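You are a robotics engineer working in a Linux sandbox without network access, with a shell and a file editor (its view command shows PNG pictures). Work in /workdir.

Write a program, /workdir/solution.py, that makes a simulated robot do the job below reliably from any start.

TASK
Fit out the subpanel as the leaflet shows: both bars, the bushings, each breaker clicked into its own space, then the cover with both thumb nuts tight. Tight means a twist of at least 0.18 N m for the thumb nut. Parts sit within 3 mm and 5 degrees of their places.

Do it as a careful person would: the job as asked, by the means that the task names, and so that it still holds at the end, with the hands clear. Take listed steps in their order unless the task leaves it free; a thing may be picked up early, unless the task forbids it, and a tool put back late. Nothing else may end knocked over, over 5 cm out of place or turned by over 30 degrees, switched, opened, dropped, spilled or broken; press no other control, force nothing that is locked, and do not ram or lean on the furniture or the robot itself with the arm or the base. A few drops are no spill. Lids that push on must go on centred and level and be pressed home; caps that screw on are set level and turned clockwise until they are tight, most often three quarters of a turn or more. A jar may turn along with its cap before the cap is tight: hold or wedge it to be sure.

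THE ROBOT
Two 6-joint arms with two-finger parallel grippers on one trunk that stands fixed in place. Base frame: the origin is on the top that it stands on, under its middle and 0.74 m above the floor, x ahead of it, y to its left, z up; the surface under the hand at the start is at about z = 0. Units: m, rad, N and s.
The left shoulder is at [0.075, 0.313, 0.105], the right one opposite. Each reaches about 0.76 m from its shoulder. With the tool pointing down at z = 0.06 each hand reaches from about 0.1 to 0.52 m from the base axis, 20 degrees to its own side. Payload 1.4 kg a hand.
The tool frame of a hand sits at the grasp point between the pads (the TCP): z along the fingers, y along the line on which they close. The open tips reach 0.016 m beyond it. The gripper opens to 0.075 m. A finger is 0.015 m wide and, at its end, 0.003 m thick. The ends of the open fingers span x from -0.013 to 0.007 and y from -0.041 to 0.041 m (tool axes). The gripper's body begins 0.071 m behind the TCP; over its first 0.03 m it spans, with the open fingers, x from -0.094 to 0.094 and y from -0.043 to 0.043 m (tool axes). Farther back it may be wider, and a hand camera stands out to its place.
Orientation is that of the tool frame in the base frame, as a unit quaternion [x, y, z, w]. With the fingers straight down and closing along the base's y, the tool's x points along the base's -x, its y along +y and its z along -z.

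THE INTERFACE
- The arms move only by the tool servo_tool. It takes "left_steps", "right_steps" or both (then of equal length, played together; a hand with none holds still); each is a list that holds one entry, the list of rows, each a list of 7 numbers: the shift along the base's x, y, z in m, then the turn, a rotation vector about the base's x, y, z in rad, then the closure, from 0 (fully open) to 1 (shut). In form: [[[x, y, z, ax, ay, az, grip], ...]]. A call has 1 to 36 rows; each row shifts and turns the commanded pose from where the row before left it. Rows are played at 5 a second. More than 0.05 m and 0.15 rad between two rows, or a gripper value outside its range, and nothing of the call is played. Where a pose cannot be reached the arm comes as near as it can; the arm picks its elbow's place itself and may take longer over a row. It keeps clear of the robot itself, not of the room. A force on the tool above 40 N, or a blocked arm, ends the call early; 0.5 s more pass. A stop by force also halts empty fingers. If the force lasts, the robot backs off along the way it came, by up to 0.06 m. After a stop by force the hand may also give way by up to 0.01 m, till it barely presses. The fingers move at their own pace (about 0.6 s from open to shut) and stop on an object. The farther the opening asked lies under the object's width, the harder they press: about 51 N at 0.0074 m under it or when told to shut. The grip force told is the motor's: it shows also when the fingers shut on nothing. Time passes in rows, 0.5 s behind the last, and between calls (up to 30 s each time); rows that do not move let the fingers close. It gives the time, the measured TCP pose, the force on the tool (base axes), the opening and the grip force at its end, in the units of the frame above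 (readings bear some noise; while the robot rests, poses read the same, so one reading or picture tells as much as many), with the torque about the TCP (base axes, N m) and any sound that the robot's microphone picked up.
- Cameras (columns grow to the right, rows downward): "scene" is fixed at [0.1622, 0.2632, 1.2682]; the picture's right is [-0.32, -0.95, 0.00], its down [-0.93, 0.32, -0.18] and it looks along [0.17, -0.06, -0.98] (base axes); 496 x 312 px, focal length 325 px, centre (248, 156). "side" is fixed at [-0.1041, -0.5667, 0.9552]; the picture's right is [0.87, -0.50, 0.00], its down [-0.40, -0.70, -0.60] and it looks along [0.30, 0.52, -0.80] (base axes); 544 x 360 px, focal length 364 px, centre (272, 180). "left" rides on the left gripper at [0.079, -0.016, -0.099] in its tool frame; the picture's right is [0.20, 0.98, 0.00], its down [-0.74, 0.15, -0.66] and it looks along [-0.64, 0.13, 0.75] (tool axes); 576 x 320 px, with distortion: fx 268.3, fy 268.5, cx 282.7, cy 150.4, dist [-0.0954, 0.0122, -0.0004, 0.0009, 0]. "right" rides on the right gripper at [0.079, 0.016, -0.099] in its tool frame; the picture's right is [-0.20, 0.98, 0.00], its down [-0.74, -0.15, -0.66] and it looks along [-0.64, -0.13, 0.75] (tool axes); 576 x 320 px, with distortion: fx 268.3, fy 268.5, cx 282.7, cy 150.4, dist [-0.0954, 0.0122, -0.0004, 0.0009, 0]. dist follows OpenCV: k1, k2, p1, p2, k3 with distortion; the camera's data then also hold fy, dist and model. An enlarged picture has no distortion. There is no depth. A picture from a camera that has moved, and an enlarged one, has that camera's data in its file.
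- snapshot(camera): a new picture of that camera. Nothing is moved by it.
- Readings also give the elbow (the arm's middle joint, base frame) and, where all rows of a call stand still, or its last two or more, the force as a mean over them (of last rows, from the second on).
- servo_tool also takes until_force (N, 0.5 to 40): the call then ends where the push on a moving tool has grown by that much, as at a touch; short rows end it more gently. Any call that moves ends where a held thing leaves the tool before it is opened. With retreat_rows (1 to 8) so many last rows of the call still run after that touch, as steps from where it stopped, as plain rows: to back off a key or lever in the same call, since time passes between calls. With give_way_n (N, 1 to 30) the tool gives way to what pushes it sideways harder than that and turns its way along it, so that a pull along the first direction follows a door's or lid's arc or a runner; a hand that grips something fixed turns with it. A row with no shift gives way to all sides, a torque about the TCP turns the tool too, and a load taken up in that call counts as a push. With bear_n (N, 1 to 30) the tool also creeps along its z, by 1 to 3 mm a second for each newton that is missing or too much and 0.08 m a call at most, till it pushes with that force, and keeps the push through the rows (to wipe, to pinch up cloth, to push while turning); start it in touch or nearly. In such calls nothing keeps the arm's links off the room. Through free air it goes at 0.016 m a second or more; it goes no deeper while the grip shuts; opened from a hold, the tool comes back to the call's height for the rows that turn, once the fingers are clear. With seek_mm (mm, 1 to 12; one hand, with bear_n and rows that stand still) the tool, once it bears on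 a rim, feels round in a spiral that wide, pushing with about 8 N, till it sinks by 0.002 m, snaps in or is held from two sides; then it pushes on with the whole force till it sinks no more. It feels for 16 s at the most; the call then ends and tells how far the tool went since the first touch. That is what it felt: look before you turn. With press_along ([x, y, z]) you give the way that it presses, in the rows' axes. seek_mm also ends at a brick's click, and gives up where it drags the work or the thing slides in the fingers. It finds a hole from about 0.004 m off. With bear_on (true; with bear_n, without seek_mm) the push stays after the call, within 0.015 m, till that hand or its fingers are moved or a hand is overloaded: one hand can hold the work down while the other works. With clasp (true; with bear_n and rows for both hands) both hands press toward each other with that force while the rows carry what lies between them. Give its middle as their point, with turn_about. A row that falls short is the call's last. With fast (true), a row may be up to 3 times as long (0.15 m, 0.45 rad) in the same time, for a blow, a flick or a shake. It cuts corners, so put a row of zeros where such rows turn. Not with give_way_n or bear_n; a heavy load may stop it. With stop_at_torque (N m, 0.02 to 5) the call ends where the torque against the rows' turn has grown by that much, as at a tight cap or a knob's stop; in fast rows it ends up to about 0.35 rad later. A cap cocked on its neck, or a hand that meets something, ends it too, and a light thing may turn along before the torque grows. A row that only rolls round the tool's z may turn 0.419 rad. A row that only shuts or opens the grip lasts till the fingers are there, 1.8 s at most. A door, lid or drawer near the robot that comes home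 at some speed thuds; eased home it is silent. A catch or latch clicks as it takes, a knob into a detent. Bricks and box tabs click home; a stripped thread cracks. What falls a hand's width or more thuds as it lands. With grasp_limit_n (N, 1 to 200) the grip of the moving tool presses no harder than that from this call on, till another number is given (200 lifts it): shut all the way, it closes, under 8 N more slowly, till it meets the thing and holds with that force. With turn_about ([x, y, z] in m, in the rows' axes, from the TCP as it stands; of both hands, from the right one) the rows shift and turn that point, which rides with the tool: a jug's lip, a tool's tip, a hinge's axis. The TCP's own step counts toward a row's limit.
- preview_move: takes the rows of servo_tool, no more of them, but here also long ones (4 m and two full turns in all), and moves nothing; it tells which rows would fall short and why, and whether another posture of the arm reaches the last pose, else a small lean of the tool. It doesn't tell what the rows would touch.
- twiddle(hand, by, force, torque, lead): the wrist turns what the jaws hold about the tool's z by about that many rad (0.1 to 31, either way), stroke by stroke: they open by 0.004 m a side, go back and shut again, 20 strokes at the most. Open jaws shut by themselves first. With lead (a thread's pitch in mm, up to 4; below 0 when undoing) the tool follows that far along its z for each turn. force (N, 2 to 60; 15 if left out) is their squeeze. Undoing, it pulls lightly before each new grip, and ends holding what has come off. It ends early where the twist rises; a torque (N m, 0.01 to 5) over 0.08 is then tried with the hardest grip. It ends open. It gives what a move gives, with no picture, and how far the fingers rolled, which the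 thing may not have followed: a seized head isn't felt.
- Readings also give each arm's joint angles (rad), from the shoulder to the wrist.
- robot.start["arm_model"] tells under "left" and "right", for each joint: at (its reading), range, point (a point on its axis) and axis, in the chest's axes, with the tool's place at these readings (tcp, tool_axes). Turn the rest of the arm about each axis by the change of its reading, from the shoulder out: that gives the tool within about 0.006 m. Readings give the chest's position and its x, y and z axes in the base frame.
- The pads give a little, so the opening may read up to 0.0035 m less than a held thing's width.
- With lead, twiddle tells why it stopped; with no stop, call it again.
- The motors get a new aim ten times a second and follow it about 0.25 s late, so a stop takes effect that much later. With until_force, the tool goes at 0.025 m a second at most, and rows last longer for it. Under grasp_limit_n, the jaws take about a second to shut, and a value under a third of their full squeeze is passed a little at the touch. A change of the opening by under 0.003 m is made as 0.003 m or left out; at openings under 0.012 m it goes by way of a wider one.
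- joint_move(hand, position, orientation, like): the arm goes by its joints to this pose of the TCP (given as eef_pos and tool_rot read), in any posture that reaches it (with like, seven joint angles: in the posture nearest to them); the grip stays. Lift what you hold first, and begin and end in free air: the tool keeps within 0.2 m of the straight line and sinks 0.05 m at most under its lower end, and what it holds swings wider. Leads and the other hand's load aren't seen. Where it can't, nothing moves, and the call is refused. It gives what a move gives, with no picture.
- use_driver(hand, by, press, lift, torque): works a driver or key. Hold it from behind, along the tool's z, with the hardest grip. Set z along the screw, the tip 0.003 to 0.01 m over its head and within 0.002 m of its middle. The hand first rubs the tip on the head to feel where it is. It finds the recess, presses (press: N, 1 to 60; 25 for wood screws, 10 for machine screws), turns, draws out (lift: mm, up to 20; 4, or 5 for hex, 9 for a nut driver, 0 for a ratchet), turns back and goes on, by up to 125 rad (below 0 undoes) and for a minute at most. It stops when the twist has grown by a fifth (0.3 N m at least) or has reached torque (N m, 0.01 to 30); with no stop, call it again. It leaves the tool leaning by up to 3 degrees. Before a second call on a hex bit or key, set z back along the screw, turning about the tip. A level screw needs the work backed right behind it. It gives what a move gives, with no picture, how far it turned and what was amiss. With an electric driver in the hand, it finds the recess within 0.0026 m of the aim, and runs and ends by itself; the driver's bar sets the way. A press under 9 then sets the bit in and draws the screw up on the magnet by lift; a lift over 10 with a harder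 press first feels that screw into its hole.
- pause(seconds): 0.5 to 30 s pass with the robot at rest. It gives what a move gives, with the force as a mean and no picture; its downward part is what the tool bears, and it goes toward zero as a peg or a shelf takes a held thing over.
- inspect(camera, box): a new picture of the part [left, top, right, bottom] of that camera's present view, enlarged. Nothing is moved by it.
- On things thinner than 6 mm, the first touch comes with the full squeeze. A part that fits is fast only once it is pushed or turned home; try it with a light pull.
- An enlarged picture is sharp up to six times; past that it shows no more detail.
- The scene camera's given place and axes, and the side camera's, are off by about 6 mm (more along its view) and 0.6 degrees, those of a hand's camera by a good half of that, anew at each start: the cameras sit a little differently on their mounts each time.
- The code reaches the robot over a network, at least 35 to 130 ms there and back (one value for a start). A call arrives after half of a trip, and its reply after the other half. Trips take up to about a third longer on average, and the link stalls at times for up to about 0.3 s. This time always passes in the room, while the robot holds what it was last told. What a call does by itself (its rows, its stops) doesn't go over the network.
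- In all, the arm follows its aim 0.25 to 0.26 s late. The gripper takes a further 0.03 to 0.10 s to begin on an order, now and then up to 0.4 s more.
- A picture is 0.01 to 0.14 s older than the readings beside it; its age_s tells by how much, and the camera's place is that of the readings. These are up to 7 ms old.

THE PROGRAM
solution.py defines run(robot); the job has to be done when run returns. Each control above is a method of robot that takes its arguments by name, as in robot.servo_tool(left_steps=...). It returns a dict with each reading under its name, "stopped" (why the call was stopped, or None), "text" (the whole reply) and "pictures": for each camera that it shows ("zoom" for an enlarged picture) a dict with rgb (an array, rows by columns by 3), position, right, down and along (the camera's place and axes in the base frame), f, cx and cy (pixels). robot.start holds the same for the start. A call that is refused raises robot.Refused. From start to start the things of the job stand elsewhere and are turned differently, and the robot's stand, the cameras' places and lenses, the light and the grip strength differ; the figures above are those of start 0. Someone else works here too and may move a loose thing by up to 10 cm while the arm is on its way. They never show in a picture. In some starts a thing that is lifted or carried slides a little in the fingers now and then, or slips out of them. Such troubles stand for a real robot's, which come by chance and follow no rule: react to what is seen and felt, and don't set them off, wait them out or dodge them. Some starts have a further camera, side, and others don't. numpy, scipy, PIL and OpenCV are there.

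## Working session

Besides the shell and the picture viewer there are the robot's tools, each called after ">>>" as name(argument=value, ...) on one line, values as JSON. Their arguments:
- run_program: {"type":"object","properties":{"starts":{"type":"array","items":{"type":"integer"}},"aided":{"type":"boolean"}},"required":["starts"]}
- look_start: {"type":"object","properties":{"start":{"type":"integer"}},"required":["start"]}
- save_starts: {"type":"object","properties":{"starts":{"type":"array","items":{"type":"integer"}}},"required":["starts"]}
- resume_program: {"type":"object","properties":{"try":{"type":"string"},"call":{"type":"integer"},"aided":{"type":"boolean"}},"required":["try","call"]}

Start 0 reads:
time_s: 0.0
left_eef_pos: [0.2316, 0.4985, 0.1086]
left_tool_rot: [-0.001, 1.0, 0.002, -0.005]
left_wrist_force: [0.7, 0.0, 1.1]
left_ft_torque: [-0.01, 0.01, 0.02]
left_finger_gap: 0.0749
left_grip_force: 0.0
left_joint angles: [-0.738, 0.087, 0.0, 1.801, 1.258, 1.58, -0.737]
left_elbow: [0.0922, 0.3291, 0.368]
right_eef_pos: [0.399, -0.2971, 0.1308]
right_tool_rot: [0.002, 1.0, 0.003, 0.003]
right_wrist_force: [-0.3, -0.4, -0.3]
right_ft_torque: [0.0, 0.03, -0.02]
right_finger_gap: 0.0749
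right_grip_force: 0.0
right_joint angles: [0.005, 0.435, 0.0, 1.271, 1.431, 1.566, 0.009]
right_elbow: [0.1909, -0.2991, 0.3451]
chest position: [0.0001, -0.0002, 0.105]
chest axes: [[1.0, 0.0, 0.0], [0.0, 1.0, 0.0], [0.0, 0.0, 1.0]]
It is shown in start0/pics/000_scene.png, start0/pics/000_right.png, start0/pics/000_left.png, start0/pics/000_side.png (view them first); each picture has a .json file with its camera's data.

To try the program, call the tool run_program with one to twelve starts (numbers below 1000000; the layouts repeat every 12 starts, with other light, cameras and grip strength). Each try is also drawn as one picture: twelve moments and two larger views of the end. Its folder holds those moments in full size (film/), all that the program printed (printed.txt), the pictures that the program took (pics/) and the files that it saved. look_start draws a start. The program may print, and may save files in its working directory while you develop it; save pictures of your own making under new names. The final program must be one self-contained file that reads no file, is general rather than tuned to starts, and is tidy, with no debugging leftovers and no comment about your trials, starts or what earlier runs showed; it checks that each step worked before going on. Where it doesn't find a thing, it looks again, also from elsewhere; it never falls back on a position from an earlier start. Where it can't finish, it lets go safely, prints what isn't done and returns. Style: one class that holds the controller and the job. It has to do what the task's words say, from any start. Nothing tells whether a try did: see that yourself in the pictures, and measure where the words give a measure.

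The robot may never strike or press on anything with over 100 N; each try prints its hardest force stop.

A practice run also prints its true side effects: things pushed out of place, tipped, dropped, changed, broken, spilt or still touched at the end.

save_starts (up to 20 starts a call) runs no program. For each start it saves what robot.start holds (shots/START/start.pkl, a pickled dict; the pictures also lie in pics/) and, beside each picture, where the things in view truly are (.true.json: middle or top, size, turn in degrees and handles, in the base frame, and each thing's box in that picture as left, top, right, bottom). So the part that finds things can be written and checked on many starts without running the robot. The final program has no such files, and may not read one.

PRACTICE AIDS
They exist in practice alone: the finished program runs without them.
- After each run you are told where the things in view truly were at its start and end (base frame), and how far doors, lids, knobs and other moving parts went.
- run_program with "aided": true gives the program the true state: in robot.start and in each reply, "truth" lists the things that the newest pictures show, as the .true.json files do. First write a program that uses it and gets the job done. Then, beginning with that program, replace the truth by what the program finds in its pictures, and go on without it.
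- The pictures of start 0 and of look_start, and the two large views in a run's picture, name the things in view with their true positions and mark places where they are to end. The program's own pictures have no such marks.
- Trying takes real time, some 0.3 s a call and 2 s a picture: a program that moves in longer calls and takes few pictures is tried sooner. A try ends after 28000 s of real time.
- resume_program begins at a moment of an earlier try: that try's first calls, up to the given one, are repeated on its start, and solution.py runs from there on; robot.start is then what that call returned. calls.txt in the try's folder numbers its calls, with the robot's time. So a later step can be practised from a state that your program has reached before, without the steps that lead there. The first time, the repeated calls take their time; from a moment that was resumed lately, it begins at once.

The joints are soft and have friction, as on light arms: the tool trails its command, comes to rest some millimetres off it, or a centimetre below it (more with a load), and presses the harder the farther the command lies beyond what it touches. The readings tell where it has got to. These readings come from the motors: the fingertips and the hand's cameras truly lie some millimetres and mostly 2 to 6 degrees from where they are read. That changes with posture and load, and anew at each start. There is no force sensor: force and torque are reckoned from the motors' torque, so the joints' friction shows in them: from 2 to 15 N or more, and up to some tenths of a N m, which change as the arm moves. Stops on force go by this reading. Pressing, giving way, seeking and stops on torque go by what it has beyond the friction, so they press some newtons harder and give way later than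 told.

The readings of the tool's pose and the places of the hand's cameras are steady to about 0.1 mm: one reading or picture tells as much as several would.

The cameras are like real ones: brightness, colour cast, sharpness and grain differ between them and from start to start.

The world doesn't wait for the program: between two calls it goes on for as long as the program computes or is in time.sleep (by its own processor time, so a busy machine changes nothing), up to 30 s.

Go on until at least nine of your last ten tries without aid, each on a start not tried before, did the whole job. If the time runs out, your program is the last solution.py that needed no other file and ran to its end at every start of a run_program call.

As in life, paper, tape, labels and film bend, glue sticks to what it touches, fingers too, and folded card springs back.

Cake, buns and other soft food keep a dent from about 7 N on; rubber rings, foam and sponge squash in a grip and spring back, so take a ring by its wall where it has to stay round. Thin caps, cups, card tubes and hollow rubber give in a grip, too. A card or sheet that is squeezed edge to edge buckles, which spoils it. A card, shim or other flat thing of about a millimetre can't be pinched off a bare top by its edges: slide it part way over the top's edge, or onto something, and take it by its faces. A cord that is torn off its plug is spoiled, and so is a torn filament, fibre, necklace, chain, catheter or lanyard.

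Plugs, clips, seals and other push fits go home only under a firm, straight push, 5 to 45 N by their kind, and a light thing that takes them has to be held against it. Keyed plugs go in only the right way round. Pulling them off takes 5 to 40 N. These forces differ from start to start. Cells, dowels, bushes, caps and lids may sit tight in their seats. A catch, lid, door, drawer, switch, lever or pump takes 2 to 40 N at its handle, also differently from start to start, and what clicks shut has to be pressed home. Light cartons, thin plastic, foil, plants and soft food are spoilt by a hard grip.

```bash
cd /workdir; ls -laR . | head -50; cat start0/pics/*.json; nproc; free -g; python3 -V; pip list 2>/dev/null
```

```text
.:
total 16
drwxr-xr-x  4 agent agent 4096 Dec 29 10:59 .
drwxr-xr-x 22 root  root  4096 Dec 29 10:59 ..
drwxr-xr-x  2 agent agent 4096 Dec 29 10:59 pics
drwxr-xr-x  3 agent agent 4096 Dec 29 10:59 start0

./pics:
total 8
drwxr-xr-x 2 agent agent 4096 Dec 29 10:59 .
drwxr-xr-x 4 agent agent 4096 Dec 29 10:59 ..

./start0:
total 12
drwxr-xr-x 3 agent agent 4096 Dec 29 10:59 .
drwxr-xr-x 4 agent agent 4096 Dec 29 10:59 ..
drwxr-xr-x 2 agent agent 4096 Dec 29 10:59 pics

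./start0/pics:
total 1100
drwxr-xr-x 2 agent agent   4096 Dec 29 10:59 .
drwxr-xr-x 3 agent agent   4096 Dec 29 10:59 ..
-rw-r--r-- 1 agent agent    274 Jan  1  1970 000_left.json
-rw-r--r-- 1 agent agent 246469 Jan  1  1970 000_left.png
-rw-r--r-- 1 agent agent    279 Jan  1  1970 000_right.json
-rw-r--r-- 1 agent agent 232455 Jan  1  1970 000_right.png
-rw-r--r-- 1 agent agent    198 Jan  1  1970 000_scene.json
-rw-r--r-- 1 agent agent 251793 Jan  1  1970 000_scene.png
-rw-r--r-- 1 agent agent    199 Jan  1  1970 000_side.json
-rw-r--r-- 1 agent agent 361264 Jan  1  1970 000_side.png
{"position": [0.1533, 0.482, 0.2089], "right": [-0.2054, 0.9787, 0.004], "down": [0.745, 0.1536, 0.6491], "along": [0.6345, 0.1363, -0.7607], "f": 268.3, "cx": 282.7, "cy": 150.4, "fy": 268.5, "dist": [-0.0954, 0.0122, -0.0004, 0.0009, 0], "model": "radial", "age_s": 0.031}{"position": [0.3196, -0.2809, 0.2305], "right": [0.2069, 0.9784, 0.0058], "down": [0.7345, -0.1592, 0.6596], "along": [0.6463, -0.1322, -0.7516], "f": 268.3, "cx": 282.7, "cy": 150.4, "fy": 268.5, "dist": [-0.0954, 0.0122, -0.0004, 0.0009, 0], "model": "radial", "age_s": 0.024}{"position": [0.1622, 0.2632, 1.2682], "right": [-0.3244, -0.9459, 0.0], "down": [-0.9312, 0.3194, -0.1756], "along": [0.1661, -0.057, -0.9845], "f": 325.0, "cx": 248.0, "cy": 156.0, "age_s": 0.043}{"position": [-0.1041, -0.5667, 0.9552], "right": [0.8673, -0.4977, 0.0], "down": [-0.3991, -0.6956, -0.5974], "along": [0.2973, 0.5181, -0.802], "f": 364.3, "cx": 272.0, "cy": 180.0, "age_s": 0.031}2
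               total        used        free      shared  buff/cache   available
Mem:               3           0           3           0           0           3
Swap:              0           0           0
Python 3.13.15
```

View /workdir/start0/pics/000_scene.png

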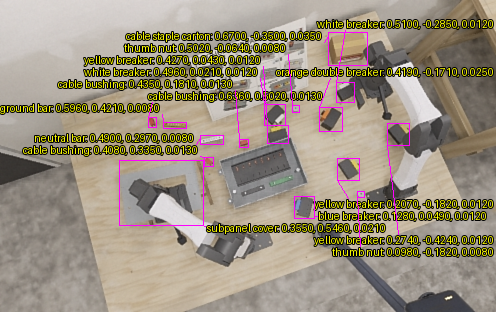

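View /workdir/start0/pics/000_side.png

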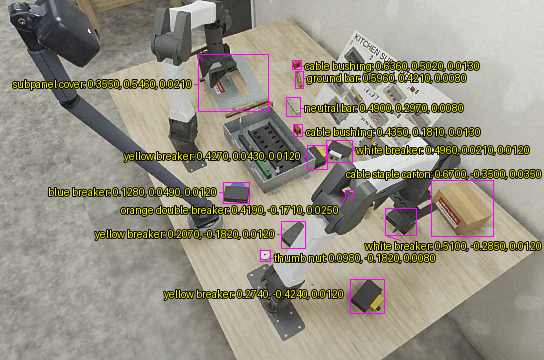

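View /workdir/start0/pics/000_left.png

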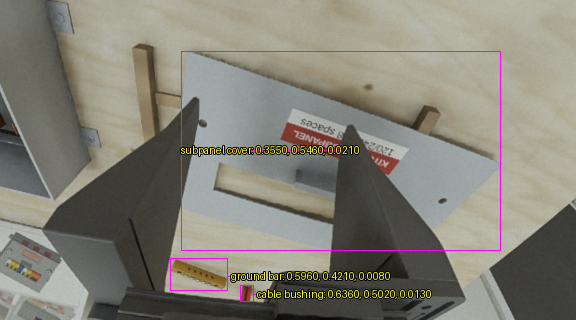

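View /workdir/start0/pics/000_right.png

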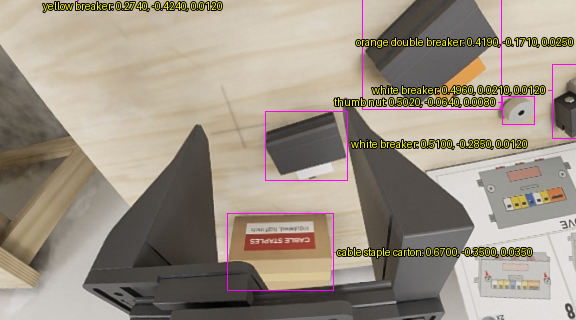

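>>> save_starts(starts=[0,1,2,3,4,5,6,7,8,9,10,11])

```text
shots/0: start.pkl, pics/000_scene.true.json, pics/000_right.true.json, pics/000_left.true.json, pics/000_side.true.json
shots/1: start.pkl, pics/000_scene.true.json, pics/000_right.true.json, pics/000_left.true.json, pics/000_side.true.json
shots/2: start.pkl, pics/000_scene.true.json, pics/000_right.true.json, pics/000_left.true.json, pics/000_side.true.json
shots/3: start.pkl, pics/000_scene.true.json, pics/000_right.true.json, pics/000_left.true.json, pics/000_side.true.json
shots/4: start.pkl, pics/000_scene.true.json, pics/000_right.true.json, pics/000_left.true.json, pics/000_side.true.json
shots/5: start.pkl, pics/000_scene.true.json, pics/000_right.true.json, pics/000_left.true.json, pics/000_side.true.json
shots/6: start.pkl, pics/000_scene.true.json, pics/000_right.true.json, pics/000_left.true.json, pics/000_side.true.json
shots/7: start.pkl, pics/000_scene.true.json, pics/000_right.true.json, pics/000_left.true.json, pics/000_side.true.json
shots/8: start.pkl, pics/000_scene.true.json, pics/000_right.true.json, pics/000_left.true.json, pics/000_side.true.json
shots/9: start.pkl, pics/000_scene.true.json, pics/000_right.true.json, pics/000_left.true.json, pics/000_side.true.json
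shots/10: start.pkl, pics/000_scene.true.json, pics/000_right.true.json, pics/000_left.true.json, pics/000_side.true.json
shots/11: start.pkl, pics/000_scene.true.json, pics/000_right.true.json, pics/000_left.true.json, pics/000_side.true.json
```

```bash
cd /workdir; ls -R shots/0; cat shots/0/pics/000_scene.true.json; echo; python3 -c "
import pickle
s=pickle.load(open('shots/0/start.pkl','rb'))
for k,v in s.items():
    if k=='pictures':
        for c,p in v.items(): print(c,{a:(b if a!='rgb' else b.shape) for a,b in p.items()})
    else: print(k,':',v)
"; python3 -c "
import numpy, scipy, PIL, cv2; print(numpy.__version__, scipy.__version__, PIL.__version__, cv2.__version__)"; python3 -c "import torch" ; python3 -c "import sklearn"; python3 -c "import matplotlib"; which gcc g++ cc
```

```text
shots/0:
pics
start.pkl

shots/0/pics:
000_left.json
000_left.png
000_left.true.json
000_right.json
000_right.png
000_right.true.json
000_scene.json
000_scene.png
000_scene.true.json
000_side.json
000_side.png
000_side.true.json
{"time_s": 0.0, "things": [{"name": "neutral bar", "centre": [0.49, 0.297, 0.008], "size": [0.09, 0.014, 0.015], "yaw": -96.0, "tilt": 0, "foot_top_z": [0.0, 0.015], "box": [200, 135, 223, 144]}, {"name": "ground bar", "centre": [0.596, 0.421, 0.008], "size": [0.09, 0.014, 0.015], "yaw": -112.0, "tilt": 0, "foot_top_z": [0.0, 0.015], "box": [163, 122, 186, 128]}, {"name": "cable bushing", "centre": [0.636, 0.502, 0.013], "size": [0.032, 0.016, 0.026], "yaw": 3.0, "tilt": 0, "foot_top_z": [0.0, 0.026], "box": [148, 117, 156, 127]}, {"name": "cable bushing", "centre": [0.408, 0.335, 0.013], "size": [0.032, 0.016, 0.026], "yaw": 31.0, "tilt": 0, "foot_top_z": [0.0, 0.026], "box": [204, 157, 213, 166]}, {"name": "cable bushing", "centre": [0.435, 0.181, 0.013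], "size": [0.032, 0.016, 0.026], "yaw": -93.0, "tilt": 0, "foot_top_z": [0.0, 0.026], "box": [239, 139, 248, 147]}, {"name": "subpanel cover", "centre": [0.355, 0.546, 0.021], "size": [0.294, 0.194, 0.022], "yaw": -97.0, "tilt": 2, "foot_top_z": [0.003, 0.038], "box": [119, 160, 203, 225]}, {"name": "orange double breaker", "centre": [0.419, -0.171, 0.025], "size": [0.05, 0.074, 0.069], "yaw": -139.0, "tilt": 90, "foot_top_z": [0.0, 0.05], "box": [319, 107, 342, 131]}, {"name": "yellow breaker", "centre": [0.207, -0.182, 0.012], "size": [0.025, 0.074, 0.069], "yaw": 104.0, "tilt": 90, "foot_top_z": [0.0, 0.025], "box": [337, 158, 359, 180]}, {"name": "white breaker", "centre": [0.496, 0.021, 0.012], "size": [0.025, 0.074, 0.069], "yaw": 27.0, "tilt": 90, "foot_top_z": [0.0, 0.025], "box": [264, 104, 285, 125]}, {"name": "blue breaker", "centre": [0.128, 0.049, 0.012], "size": [0.025, 0.074, 0.069], "yaw": -124.0, "tilt": 90, "foot_top_z": [0.0, 0.025], "box": [294, 196, 314, 218]}, {"name": "yellow breaker", "centre": [0.274, -0.424, 0.012], "size": [0.025, 0.074, 0.069], "yaw": 107.0, "tilt": 90, "foot_top_z": [0.0, 0.025], "box": [387, 123, 409, 145]}, {"name": "yellow breaker", "centre": [0.427, 0.043, 0.012], "size": [0.025, 0.074, 0.069], "yaw": 178.0, "tilt": 90, "foot_top_z": [0.0, 0.025], "box": [267, 125, 288, 143]}, {"name": "white breaker", "centre": [0.51, -0.285, 0.012], "size": [0.025, 0.074, 0.069], "yaw": -170.0, "tilt": 90, "foot_top_z": [0.0, 0.025], "box": [336, 82, 354, 102]}, {"name": "thumb nut", "centre": [0.098, -0.182, 0.008], "size": [0.025, 0.025, 0.015], "yaw": 163.0, "tilt": 0, "foot_top_z": [0.0, 0.015], "box": [357, 191, 364, 197]}, {"name": "thumb nut", "centre": [0.502, -0.064, 0.008], "size": [0.025, 0.025, 0.015], "yaw": 101.0, "tilt":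 0, "foot_top_z": [0.0, 0.015], "box": [292, 105, 299, 112]}, {"name": "cable staple carton", "centre": [0.67, -0.35, 0.035], "size": [0.13, 0.09, 0.07], "yaw": -99.0, "tilt": 0, "foot_top_z": [0.0, 0.07], "box": [328, 32, 367, 65]}]}
stopped : None
text : time_s: 0.0
left_eef_pos: [0.2316, 0.4985, 0.1086]
left_tool_rot: [-0.001, 1.0, 0.002, -0.005]
left_wrist_force: [0.7, 0.0, 1.1]
left_ft_torque: [-0.01, 0.01, 0.02]
left_finger_gap: 0.0749
left_grip_force: 0.0
left_joint angles: [-0.738, 0.087, 0.0, 1.801, 1.258, 1.58, -0.737]
left_elbow: [0.0922, 0.3291, 0.368]
right_eef_pos: [0.399, -0.2971, 0.1308]
right_tool_rot: [0.002, 1.0, 0.003, 0.003]
right_wrist_force: [-0.3, -0.4, -0.3]
right_ft_torque: [0.0, 0.03, -0.02]
right_finger_gap: 0.0749
right_grip_force: 0.0
right_joint angles: [0.005, 0.435, 0.0, 1.271, 1.431, 1.566, 0.009]
right_elbow: [0.1909, -0.2991, 0.3451]
chest position: [0.0001, -0.0002, 0.105]
chest axes: [[1.0, 0.0, 0.0], [0.0, 1.0, 0.0], [0.0, 0.0, 1.0]]
time_s : 0.0
left_eef_pos : [0.2316, 0.4985, 0.1086]
left_tool_rot : [-0.001, 1.0, 0.002, -0.005]
left_wrist_force : [0.7, 0.0, 1.1]
left_ft_torque : [-0.01, 0.01, 0.02]
left_finger_gap : 0.0749
left_grip_force : 0.0
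left_joint angles : [-0.738, 0.087, 0.0, 1.801, 1.258, 1.58, -0.737]
left_elbow : [0.0922, 0.3291, 0.368]
right_eef_pos : [0.399, -0.2971, 0.1308]
right_tool_rot : [0.002, 1.0, 0.003, 0.003]
right_wrist_force : [-0.3, -0.4, -0.3]
right_ft_torque : [0.0, 0.03, -0.02]
right_finger_gap : 0.0749
right_grip_force : 0.0
right_joint angles : [0.005, 0.435, 0.0, 1.271, 1.431, 1.566, 0.009]
right_elbow : [0.1909, -0.2991, 0.3451]
chest position : [0.0001, -0.0002, 0.105]
chest axes : [[1.0, 0.0, 0.0], [0.0, 1.0, 0.0], [0.0, 0.0, 1.0]]
scene {'position': array([0.1622, 0.2632, 1.2682]), 'right': array([-0.3244, -0.9459,  0.    ]), 'down': array([-0.9312,  0.3194, -0.1756]), 'along': array([ 0.1661, -0.057 , -0.9845]), 'f': 325.0, 'cx': 248.0, 'cy': 156.0, 'age_s': 0.043, 'rgb': (312, 496, 3)}
right {'position': array([ 0.3196, -0.2809,  0.2305]), 'right': array([0.2069, 0.9784, 0.0058]), 'down': array([ 0.7345, -0.1592,  0.6596]), 'along': array([ 0.6463, -0.1322, -0.7516]), 'f': 268.3, 'cx': 282.7, 'cy': 150.4, 'fy': 268.5, 'dist': array([-0.0954,  0.0122, -0.0004,  0.0009,  0.    ]), 'model': 'radial', 'age_s': 0.024, 'rgb': (320, 576, 3)}
left {'position': array([0.1533, 0.482 , 0.2089]), 'right': array([-0.2054,  0.9787,  0.004 ]), 'down': array([0.745 , 0.1536, 0.6491]), 'along': array([ 0.6345,  0.1363, -0.7607]), 'f': 268.3, 'cx': 282.7, 'cy': 150.4, 'fy': 268.5, 'dist': array([-0.0954,  0.0122, -0.0004,  0.0009,  0.    ]), 'model': 'radial', 'age_s': 0.031, 'rgb': (320, 576, 3)}
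side {'position': array([-0.1041, -0.5667,  0.9552]), 'right': array([ 0.8673, -0.4977,  0.    ]), 'down': array([-0.3991, -0.6956, -0.5974]), 'along': array([ 0.2973,  0.5181, -0.802 ]), 'f': 364.3, 'cx': 272.0, 'cy': 180.0, 'age_s': 0.031, 'rgb': (360, 544, 3)}
arm_model : {'left': {'at': [-0.73897, 0.08796, 0.0, 1.80066, 1.25908, 1.58005, -0.73688], 'range': [[-2.58309, 3.01942], [-1.53589, 2.05949], [0.0, 0.0], [0.03491, 3.05433], [-1.53589, 1.53589], [0.03491, 3.10669], [-2.05949, 2.05949]], 'point': [[0.06, 0.3, -0.0409], [0.0748, 0.3135, 0.0], [0.0748, 0.3135, 0.0], [0.092, 0.3291, 0.263], [0.2778, 0.4985, 0.2434], [0.3067, 0.5248, 0.1692], [0.2771, 0.4983, 0.1341]], 'axis': [[0.0, 0.0, -1.0], [-0.6735, 0.7391, 0.0], [0.0, 0.0, 0.0], [-0.6735, 0.7391, 0.0], [-0.6735, 0.7391, 0.0], [0.7391, 0.6735, -0.0061], [0.0108, -0.0027, 0.9999]], 'slides': [False, False, False, False, False, False, False], 'tcp': [0.2317, 0.4985, 0.0036], 'tool_axes': [[-0.9999, -0.002, 0.0108], [-0.002, 1.0, 0.0027], [-0.0108, 0.0027, -0.9999]]}, 'right': {'at': [0.00471, 0.43371, 0.0, 1.2706, 1.43204, 1.56556, 0.00925], 'range': [[-2.58309, 3.01942], [-1.53589, 2.05949], [0.0, 0.0], [0.03491, 3.05433], [-1.53589, 1.53589], [0.03491, 3.10669], [-2.05949, 2.05949]], 'point': [[0.06, -0.3, -0.0409], [0.08, -0.2999, 0.0], [0.08, -0.2999, 0.0], [0.191, -0.2994, 0.2396], [0.4418, -0.2982, 0.2664], [0.4817, -0.298, 0.1926], [0.4423, -0.298, 0.1571]], 'axis': [[0.0, 0.0, 1.0], [-0.0047, 1.0, 0.0], [0.0, 0.0, 0.0], [-0.0047, 1.0, 0.0], [-0.0047, 1.0, 0.0], [-1.0, -0.0047, -0.0052], [0.0052, 0.0052, -1.0]], 'slides': [False, False, False, False, False, False, False], 'tcp': [0.399, -0.2971, 0.0259], 'tool_axes': [[-1.0, 0.0045, -0.0052], [0.0045, 1.0, 0.0053], [0.0052, 0.0052, -1.0]]}}
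2.3.5 1.16.1 12.3.0 4.12.0Traceback (most recent call last):
  File "<string>", line 1, in <module>
    import torch
ModuleNotFoundError: No module named 'torch'
Traceback (most recent call last):
  File "<string>", line 1, in <module>
    import sklearn
ModuleNotFoundError: No module named 'sklearn'
Traceback (most recent call last):
  File "<string>", line 1, in <module>
    import matplotlib
ModuleNotFoundError: No module named 'matplotlib'
which: no gcc in (/usr/local/sbin:/usr/local/bin:/usr/sbin:/usr/bin:/sbin:/bin)
which: no g++ in (/usr/local/sbin:/usr/local/bin:/usr/sbin:/usr/bin:/sbin:/bin)
which: no cc in (/usr/local/sbin:/usr/local/bin:/usr/sbin:/usr/bin:/sbin:/bin)
```

```bash
cd /workdir; mkdir -p v; cat > mont.py <<'EOF'
import sys, cv2, numpy as np
def mont(files, out, cols=2, scale=1.0, label=True):
    ims=[cv2.imread(f) if isinstance(f,str) else f for f in files]
    ims=[cv2.resize(i,None,fx=scale,fy=scale,interpolation=cv2.INTER_CUBIC if scale>=1 else cv2.INTER_AREA) for i in ims]
    h=max(i.shape[0] for i in ims); w=max(i.shape[1] for i in ims)
    rows=(len(ims)+cols-1)//cols
    M=np.zeros((rows*h,cols*w,3),np.uint8)
    for k,i in enumerate(ims):
        r,c=divmod(k,cols)
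        M[r*h:r*h+i.shape[0],c*w:c*w+i.shape[1]]=i
        if label and isinstance(files[k],str):
            cv2.putText(M,files[k][-34:],(c*w+3,r*h+12),cv2.FONT_HERSHEY_SIMPLEX,0.4,(0,255,0),1)
    cv2.imwrite(out,M)
if __name__=='__main__':
    mont(sys.argv[4:],sys.argv[1],int(sys.argv[2]),float(sys.argv[3]))
EOF
python3 mont.py v/a.png 2 1.8 shots/{0,1,2,3,4,5}/pics/000_scene.png; python3 mont.py v/b.png 2 1.8 shots/{6,7,8,9,10,11}/pics/000_scene.png
```

```text
(no output)
```

View /workdir/v/a.png

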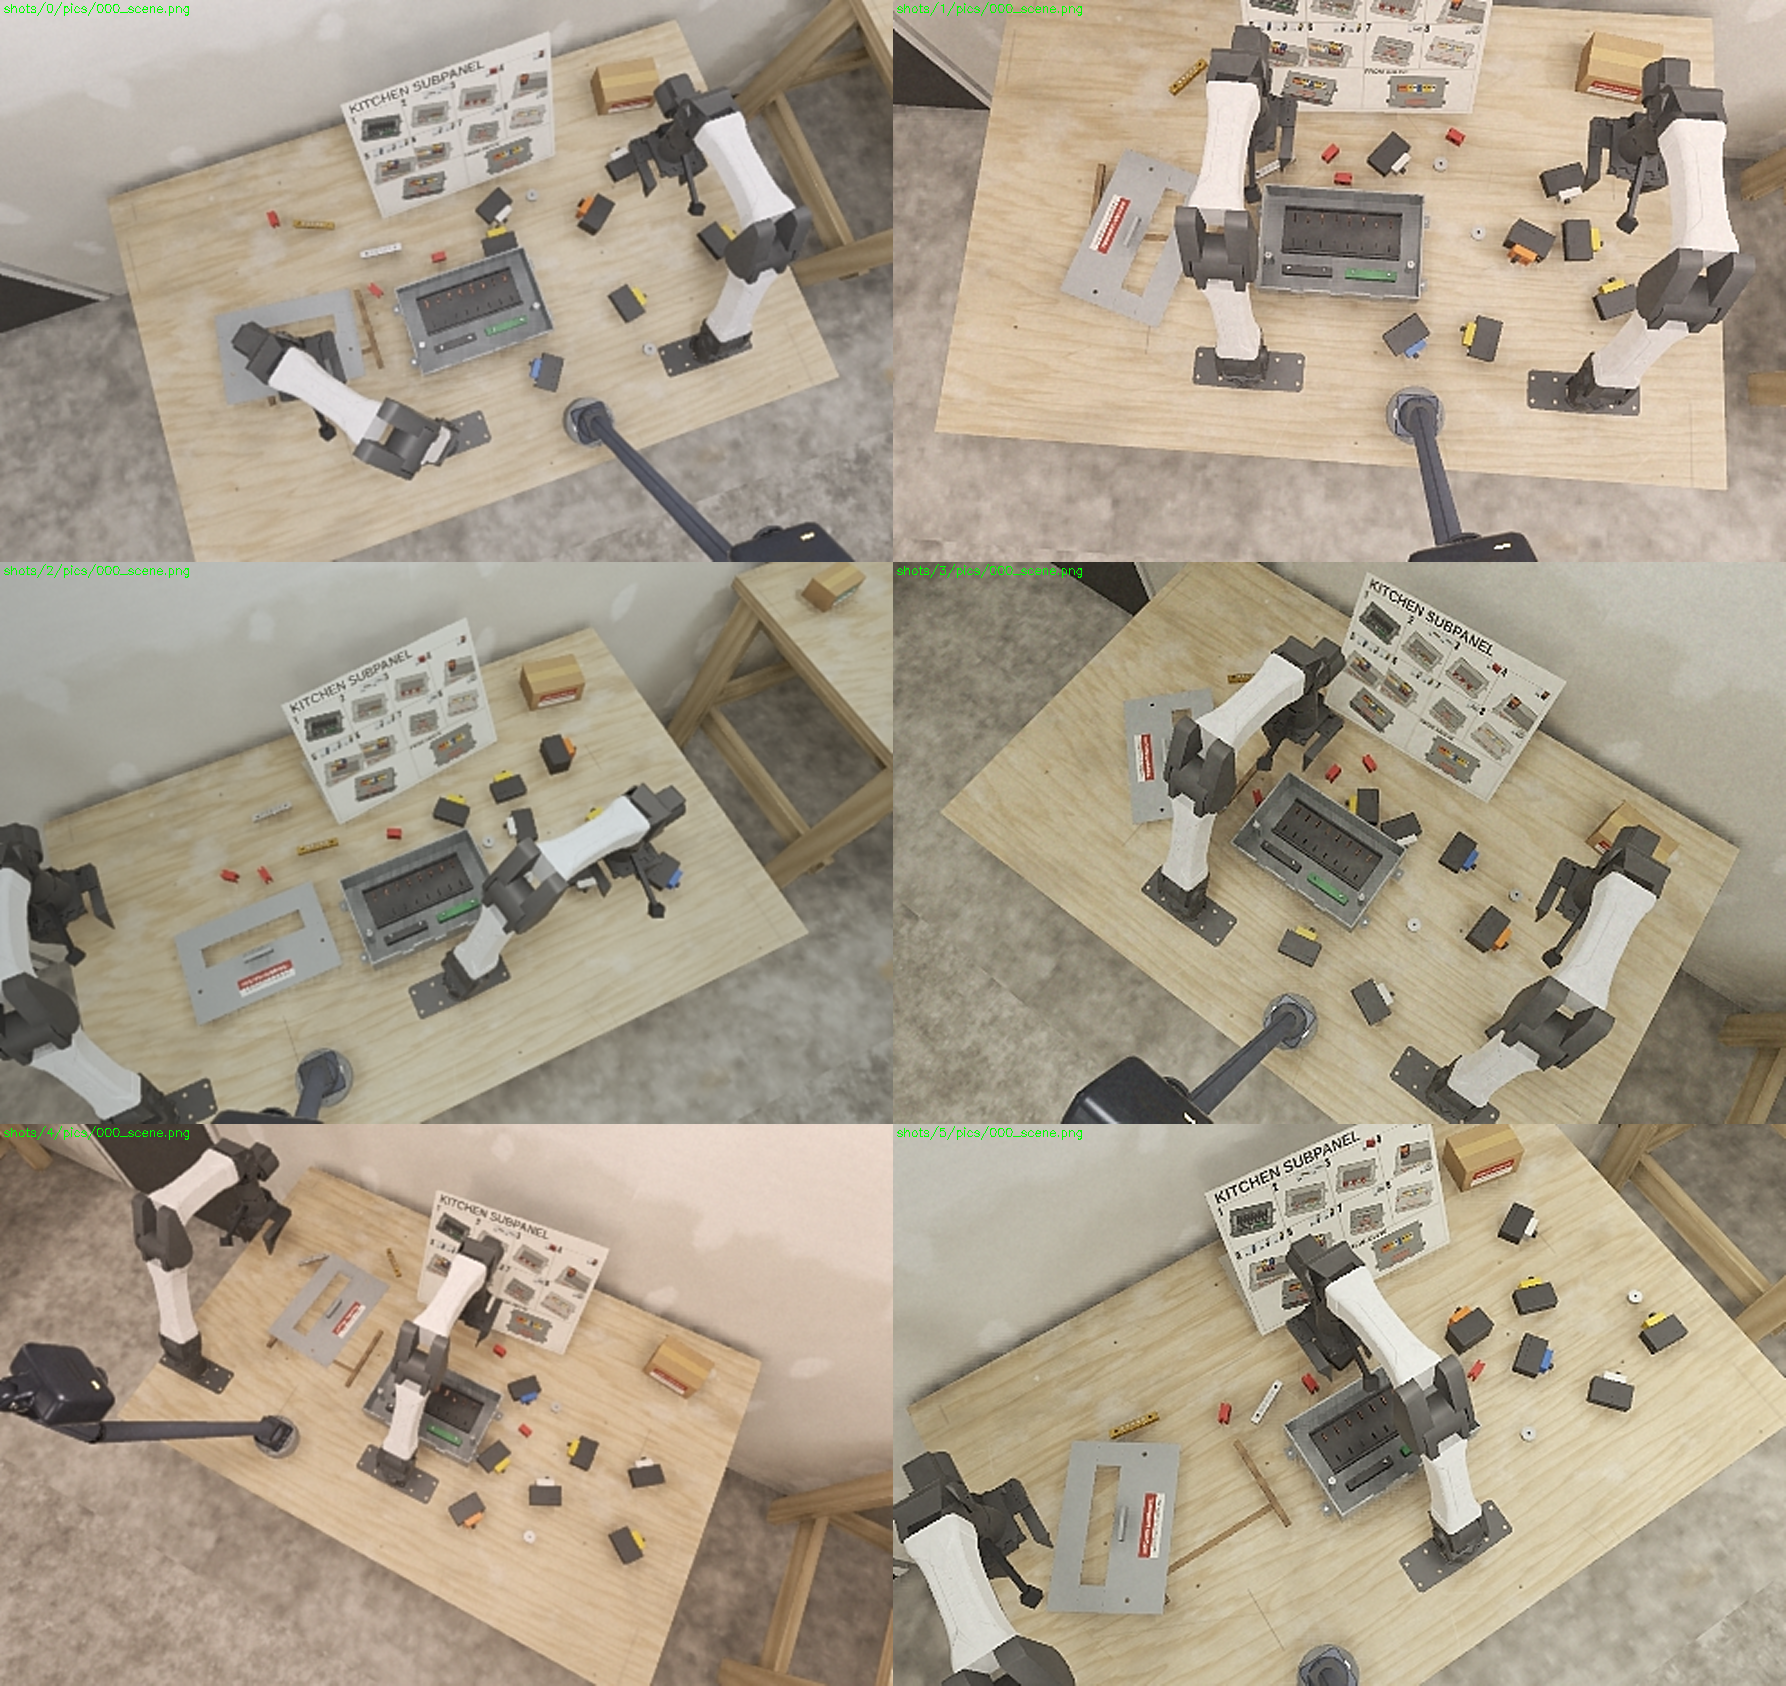

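View /workdir/v/b.png

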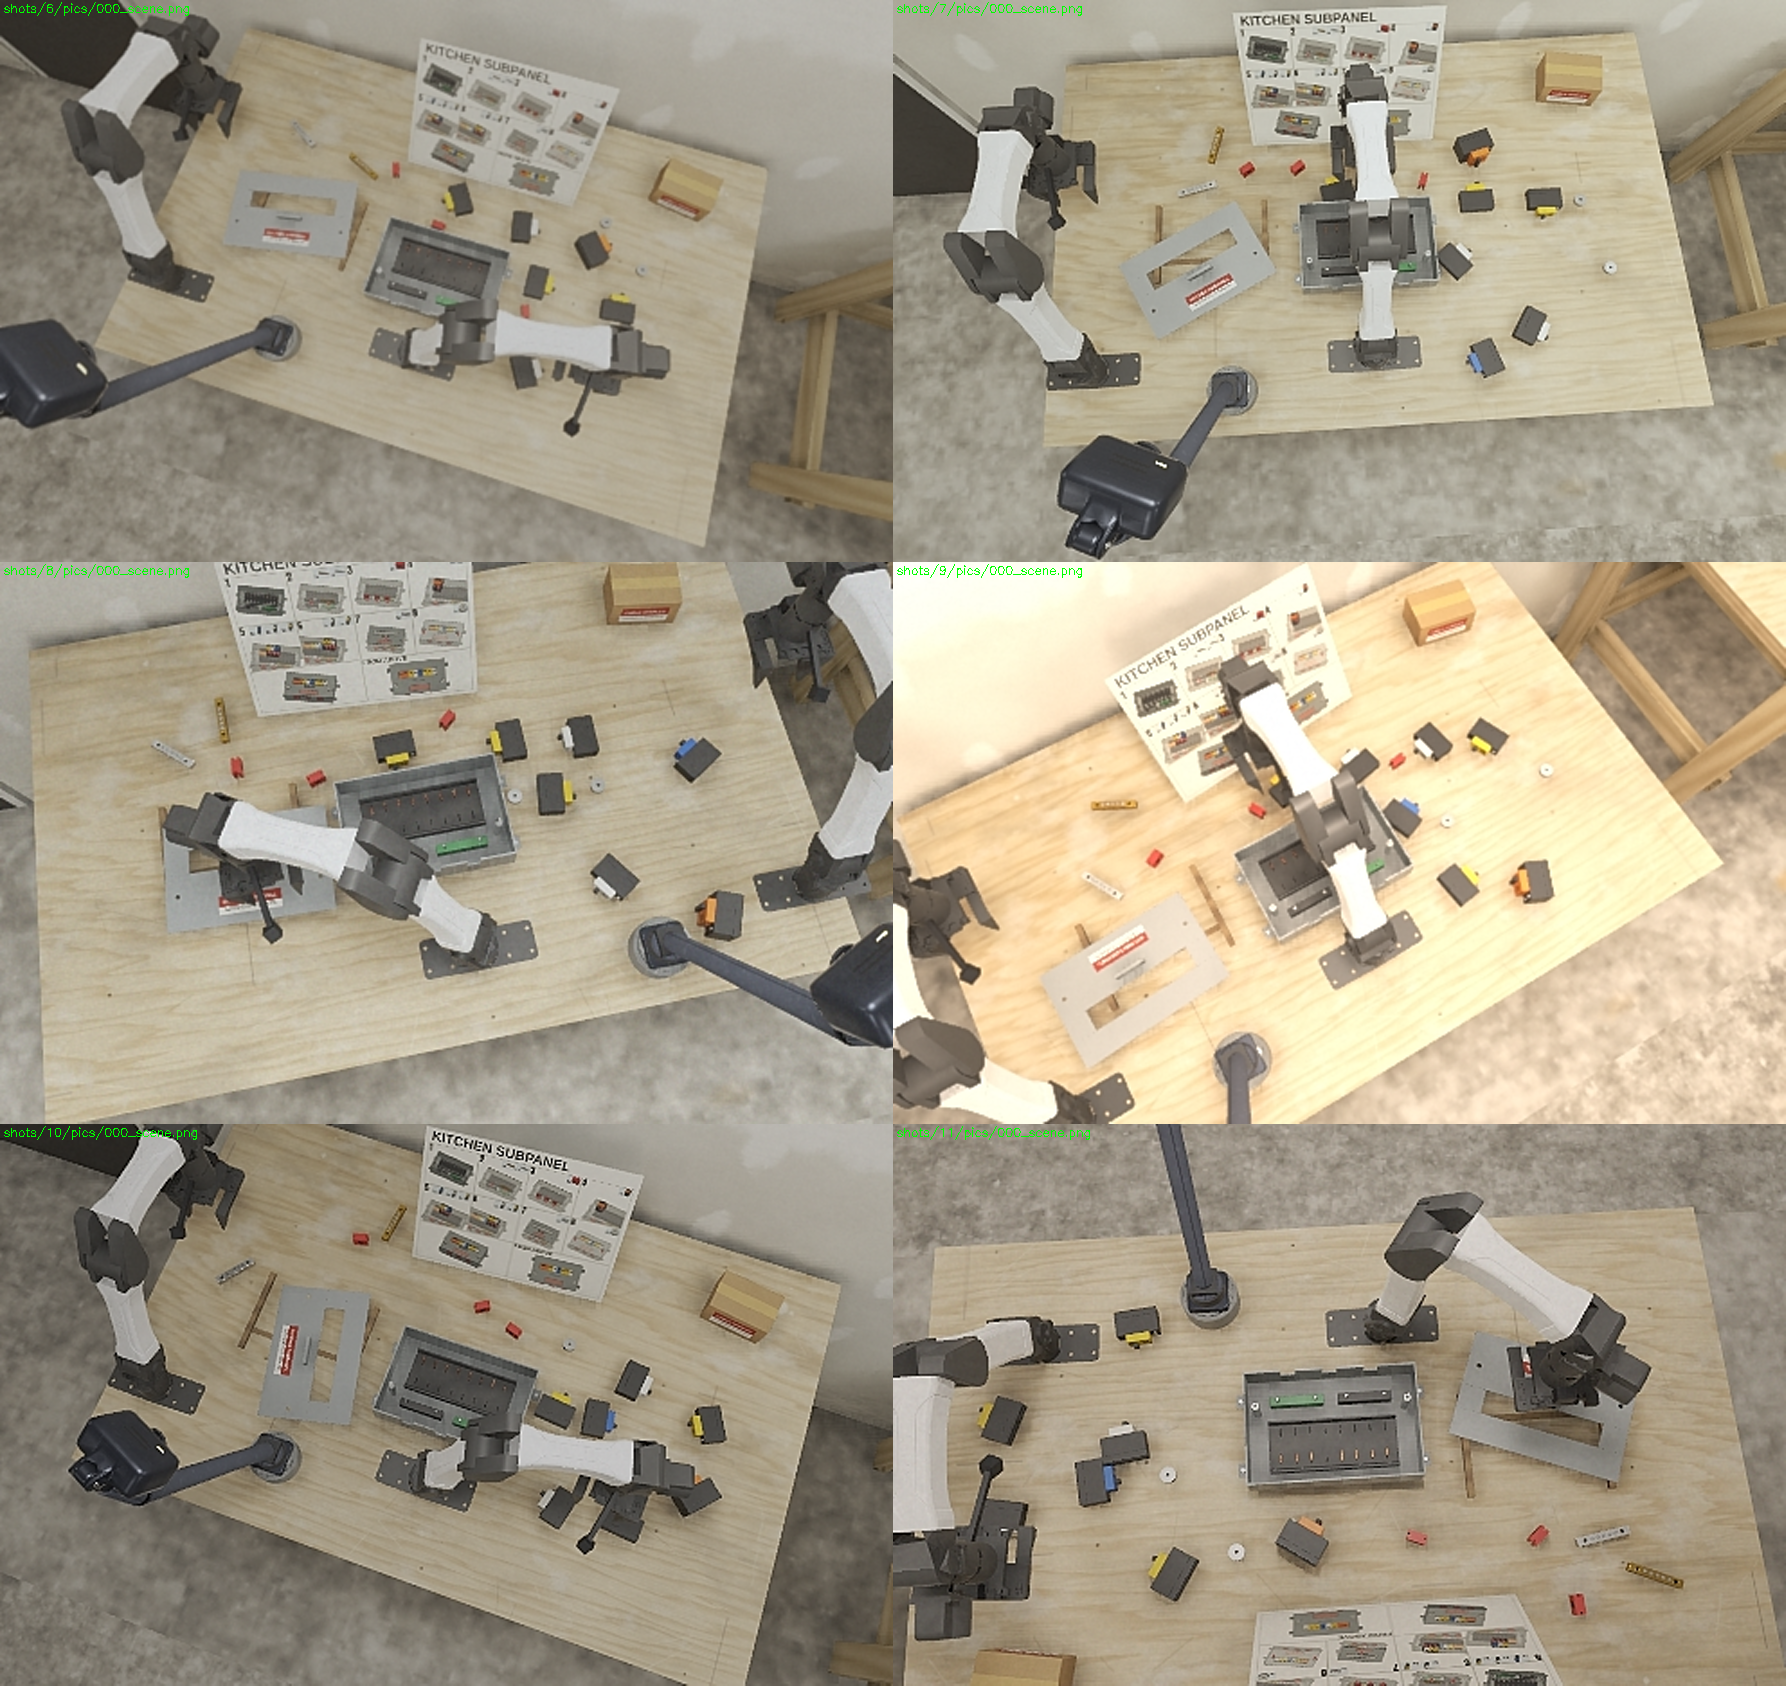

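```bash
cd /workdir; cat > solution.py <<'EOF'
import numpy as np
def run(robot):
    print([k for k in dir(robot) if not k.startswith('_')])
    print(robot.start.get('truth'))
    for box in ([150,28,282,150],[155,50,215,110],[205,40,265,100],[170,85,230,145],[215,70,282,137],[180,145,285,235]):
        r=robot.inspect(camera='scene',box=box)
        print(r['text']); print({k:(v if k!='rgb' else v.shape) for k,v in r['pictures']['zoom'].items()})
    print(r.keys())
EOF
```

```text
(no output)
```

>>> run_program(starts=[2], aided=true)

```text
start 2: the program ran to its end; ended at 1 s after 6 calls; force stops 0; side effects: none; picture: runs/002_start2/film.png
truly, at the start (base frame, m): neutral bar middle [0.574, -0.076, 0.008], turned 90.0 degrees; ground bar middle [0.454, -0.141, 0.008], turned 82.0 degrees; cable bushing middle [0.433, -0.017, 0.013], turned 13.0 degrees; cable bushing middle [0.461, 0.051, 0.013], turned 51.0 degrees; cable bushing middle [0.411, -0.304, 0.013], turned 63.0 degrees; subpanel cover middle [0.285, 0.045, 0.023], turned -90.0 degrees; orange double breaker middle [0.44, -0.727, 0.025], turned 85.0 degrees; yellow breaker middle [0.254, -0.728, 0.012], turned -168.0 degrees; white breaker middle [0.156, -0.631, 0.012], turned -7.0 degrees; blue breaker middle [0.088, -0.795, 0.012], turned 29.0 degrees; yellow breaker middle [0.421, -0.581, 0.012], turned 178.0 degrees; yellow breaker middle [0.417, -0.447, 0.012], turned 137.0 degrees; white breaker middle [0.316, -0.561, 0.012], turned -104.0 degrees; thumb nut middle [0.202, -0.523, 0.008], turned 73.0 degrees; thumb nut middle [0.311, -0.484, 0.008], turned -76.0 degrees
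truly, at the end (base frame, m): neutral bar middle [0.574, -0.076, 0.008], turned 90.0 degrees; ground bar middle [0.454, -0.141, 0.008], turned 82.0 degrees; cable bushing middle [0.433, -0.017, 0.013], turned 13.0 degrees; cable bushing middle [0.461, 0.051, 0.013], turned 51.0 degrees; cable bushing middle [0.411, -0.304, 0.013], turned 63.0 degrees; subpanel cover middle [0.285, 0.045, 0.023], turned -90.0 degrees; orange double breaker middle [0.44, -0.727, 0.025], turned 85.0 degrees; yellow breaker middle [0.254, -0.728, 0.012], turned -168.0 degrees; white breaker middle [0.156, -0.631, 0.012], turned -7.0 degrees; blue breaker middle [0.088, -0.795, 0.012], turned 29.0 degrees; yellow breaker middle [0.421, -0.581, 0.012], turned 178.0 degrees; yellow breaker middle [0.417, -0.447, 0.012], turned 137.0 degrees; white breaker middle [0.316, -0.561, 0.012], turned -104.0 degrees; thumb nut middle [0.202, -0.523, 0.008], turned 73.0 degrees; thumb nut middle [0.311, -0.484, 0.008], turned -76.0 degrees
'yellow breaker', 'centre': [0.417, -0.447, 0.012], 'size': [0.025, 0.074, 0.069], 'yaw': 137.0, 'tilt': 90, 'foot_top_z': [0.0, 0.025]}, {'name': 'white breaker', 'centre': [0.316, -0.561, 0.012], 'size': [0.025, 0.074, 0.069], 'yaw': -104.0, 'tilt': 90, 'foot_top_z': [0.0, 0.025]}, {'name': 'thumb nut', 'centre': [0.202, -0.523, 0.008], 'size': [0.025, 0.025, 0.015], 'yaw': 73.0, 'tilt': 0, 'foot_top_z': [0.0, 0.015]}, {'name': 'thumb nut', 'centre': [0.311, -0.484, 0.008], 'size': [0.025, 0.025, 0.015], 'yaw': -76.0, 'tilt': 0, 'foot_top_z': [0.0, 0.015]}]
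2.56 times; it has an f, cx and cy of its own
{'position': array([-0.1596, -0.1782,  1.2394]), 'right': array([-0.4087, -0.9127,  0.    ]), 'down': array([-0.8291,  0.3713, -0.4179]), 'along': array([ 0.3814, -0.1708, -0.9085]), 'f': 875.8, 'cx': 329.8, 'cy': 327.3, 'age_s': 0.049, 'rgb': (312, 496, 3)}
5.20 times; it has an f, cx and cy of its own
{'position': array([-0.1596, -0.1782,  1.2394]), 'right': array([-0.4087, -0.9127,  0.    ]), 'down': array([-0.8291,  0.3713, -0.4179]), 'along': array([ 0.3814, -0.1708, -0.9085]), 'f': 1780.9, 'cx': 575.6, 'cy': 551.2, 'age_s': 0.062, 'rgb': (312, 496, 3)}
5.20 times; it has an f, cx and cy of its own
{'position': array([-0.1596, -0.1782,  1.2394]), 'right': array([-0.4087, -0.9127,  0.    ]), 'down': array([-0.8291,  0.3713, -0.4179]), 'along': array([ 0.3814, -0.1708, -0.9085]), 'f': 1780.9, 'cx': 315.6, 'cy': 603.2, 'age_s': 0.086, 'rgb': (312, 496, 3)}
5.20 times; it has an f, cx and cy of its own
{'position': array([-0.1596, -0.1782,  1.2394]), 'right': array([-0.4087, -0.9127,  0.    ]), 'down': array([-0.8291,  0.3713, -0.4179]), 'along': array([ 0.3814, -0.1708, -0.9085]), 'f': 1780.9, 'cx': 497.6, 'cy': 369.2, 'age_s': 0.089, 'rgb': (312, 496, 3)}
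4.66 times; it has an f, cx and cy of its own
{'position': array([-0.1596, -0.1782,  1.2394]), 'right': array([-0.4087, -0.9127,  0.    ]), 'down': array([-0.8291,  0.3713, -0.4179]), 'along': array([ 0.3814, -0.1708, -0.9085]), 'f': 1594.8, 'cx': 245.7, 'cy': 400.5, 'age_s': 0.046, 'rgb': (312, 496, 3)}
3.47 times; it has an f, cx and cy of its own
{'position': array([-0.1596, -0.1782,  1.2394]), 'right': array([-0.4087, -0.9127,  0.    ]), 'down': array([-0.8291,  0.3713, -0.4179]), 'along': array([ 0.3814, -0.1708, -0.9085]), 'f': 1187.3, 'cx': 301.7, 'cy': 38.1, 'age_s': 0.06, 'rgb': (312, 496, 3)}
dict_keys(['stopped', 'text', '3.47 times; it has an f, cx and cy of its own', 'truth', 'pictures'])
```

```bash
cd /workdir; ls -R runs/002_start2; cat runs/002_start2/calls.txt; head -c 600 runs/002_start2/printed.txt; python3 mont.py v/a.png 2 1.9 runs/002_start2/pics/00[1-6]*zoom*.png
```

```text
runs/002_start2:
calls.txt
film
film.png
pics
printed.txt
solution.py

runs/002_start2/film:
00_0s.png
01_0s.png
02_0s.png
03_0s.png
04_0s.png
05_0s.png
06_1s.png
07_1s.png
08_1s.png
09_1s.png
10_1s.png
11_1s.png

runs/002_start2/pics:
000_left.json
000_left.png
000_right.json
000_right.png
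000_scene.json
000_scene.png
000_side.json
000_side.png
001_zoom.json
001_zoom.png
002_zoom.json
002_zoom.png
003_zoom.json
003_zoom.png
004_zoom.json
004_zoom.png
005_zoom.json
005_zoom.png
006_zoom.json
006_zoom.png
1 0.1 s inspect
2 0.1 s inspect
3 0.2 s inspect
4 0.3 s inspect
5 0.4 s inspect
6 0.5 s inspect
['Refused', 'start']
[{'name': 'neutral bar', 'centre': [0.574, -0.076, 0.008], 'size': [0.09, 0.014, 0.015], 'yaw': 90.0, 'tilt': 0, 'foot_top_z': [0.0, 0.015]}, {'name': 'ground bar', 'centre': [0.454, -0.141, 0.008], 'size': [0.09, 0.014, 0.015], 'yaw': 82.0, 'tilt': 0, 'foot_top_z': [0.0, 0.015]}, {'name': 'cable bushing', 'centre': [0.433, -0.017, 0.013], 'size': [0.032, 0.016, 0.026], 'yaw': 13.0, 'tilt': 0, 'foot_top_z': [0.0, 0.026]}, {'name': 'cable bushing', 'centre': [0.461, 0.051, 0.013], 'size': [0.032, 0.016, 0.026], 'yaw': 51.0, 'tilt': 0, 'foot_top_z': [0.0, 0.026]}, {'name': '
```

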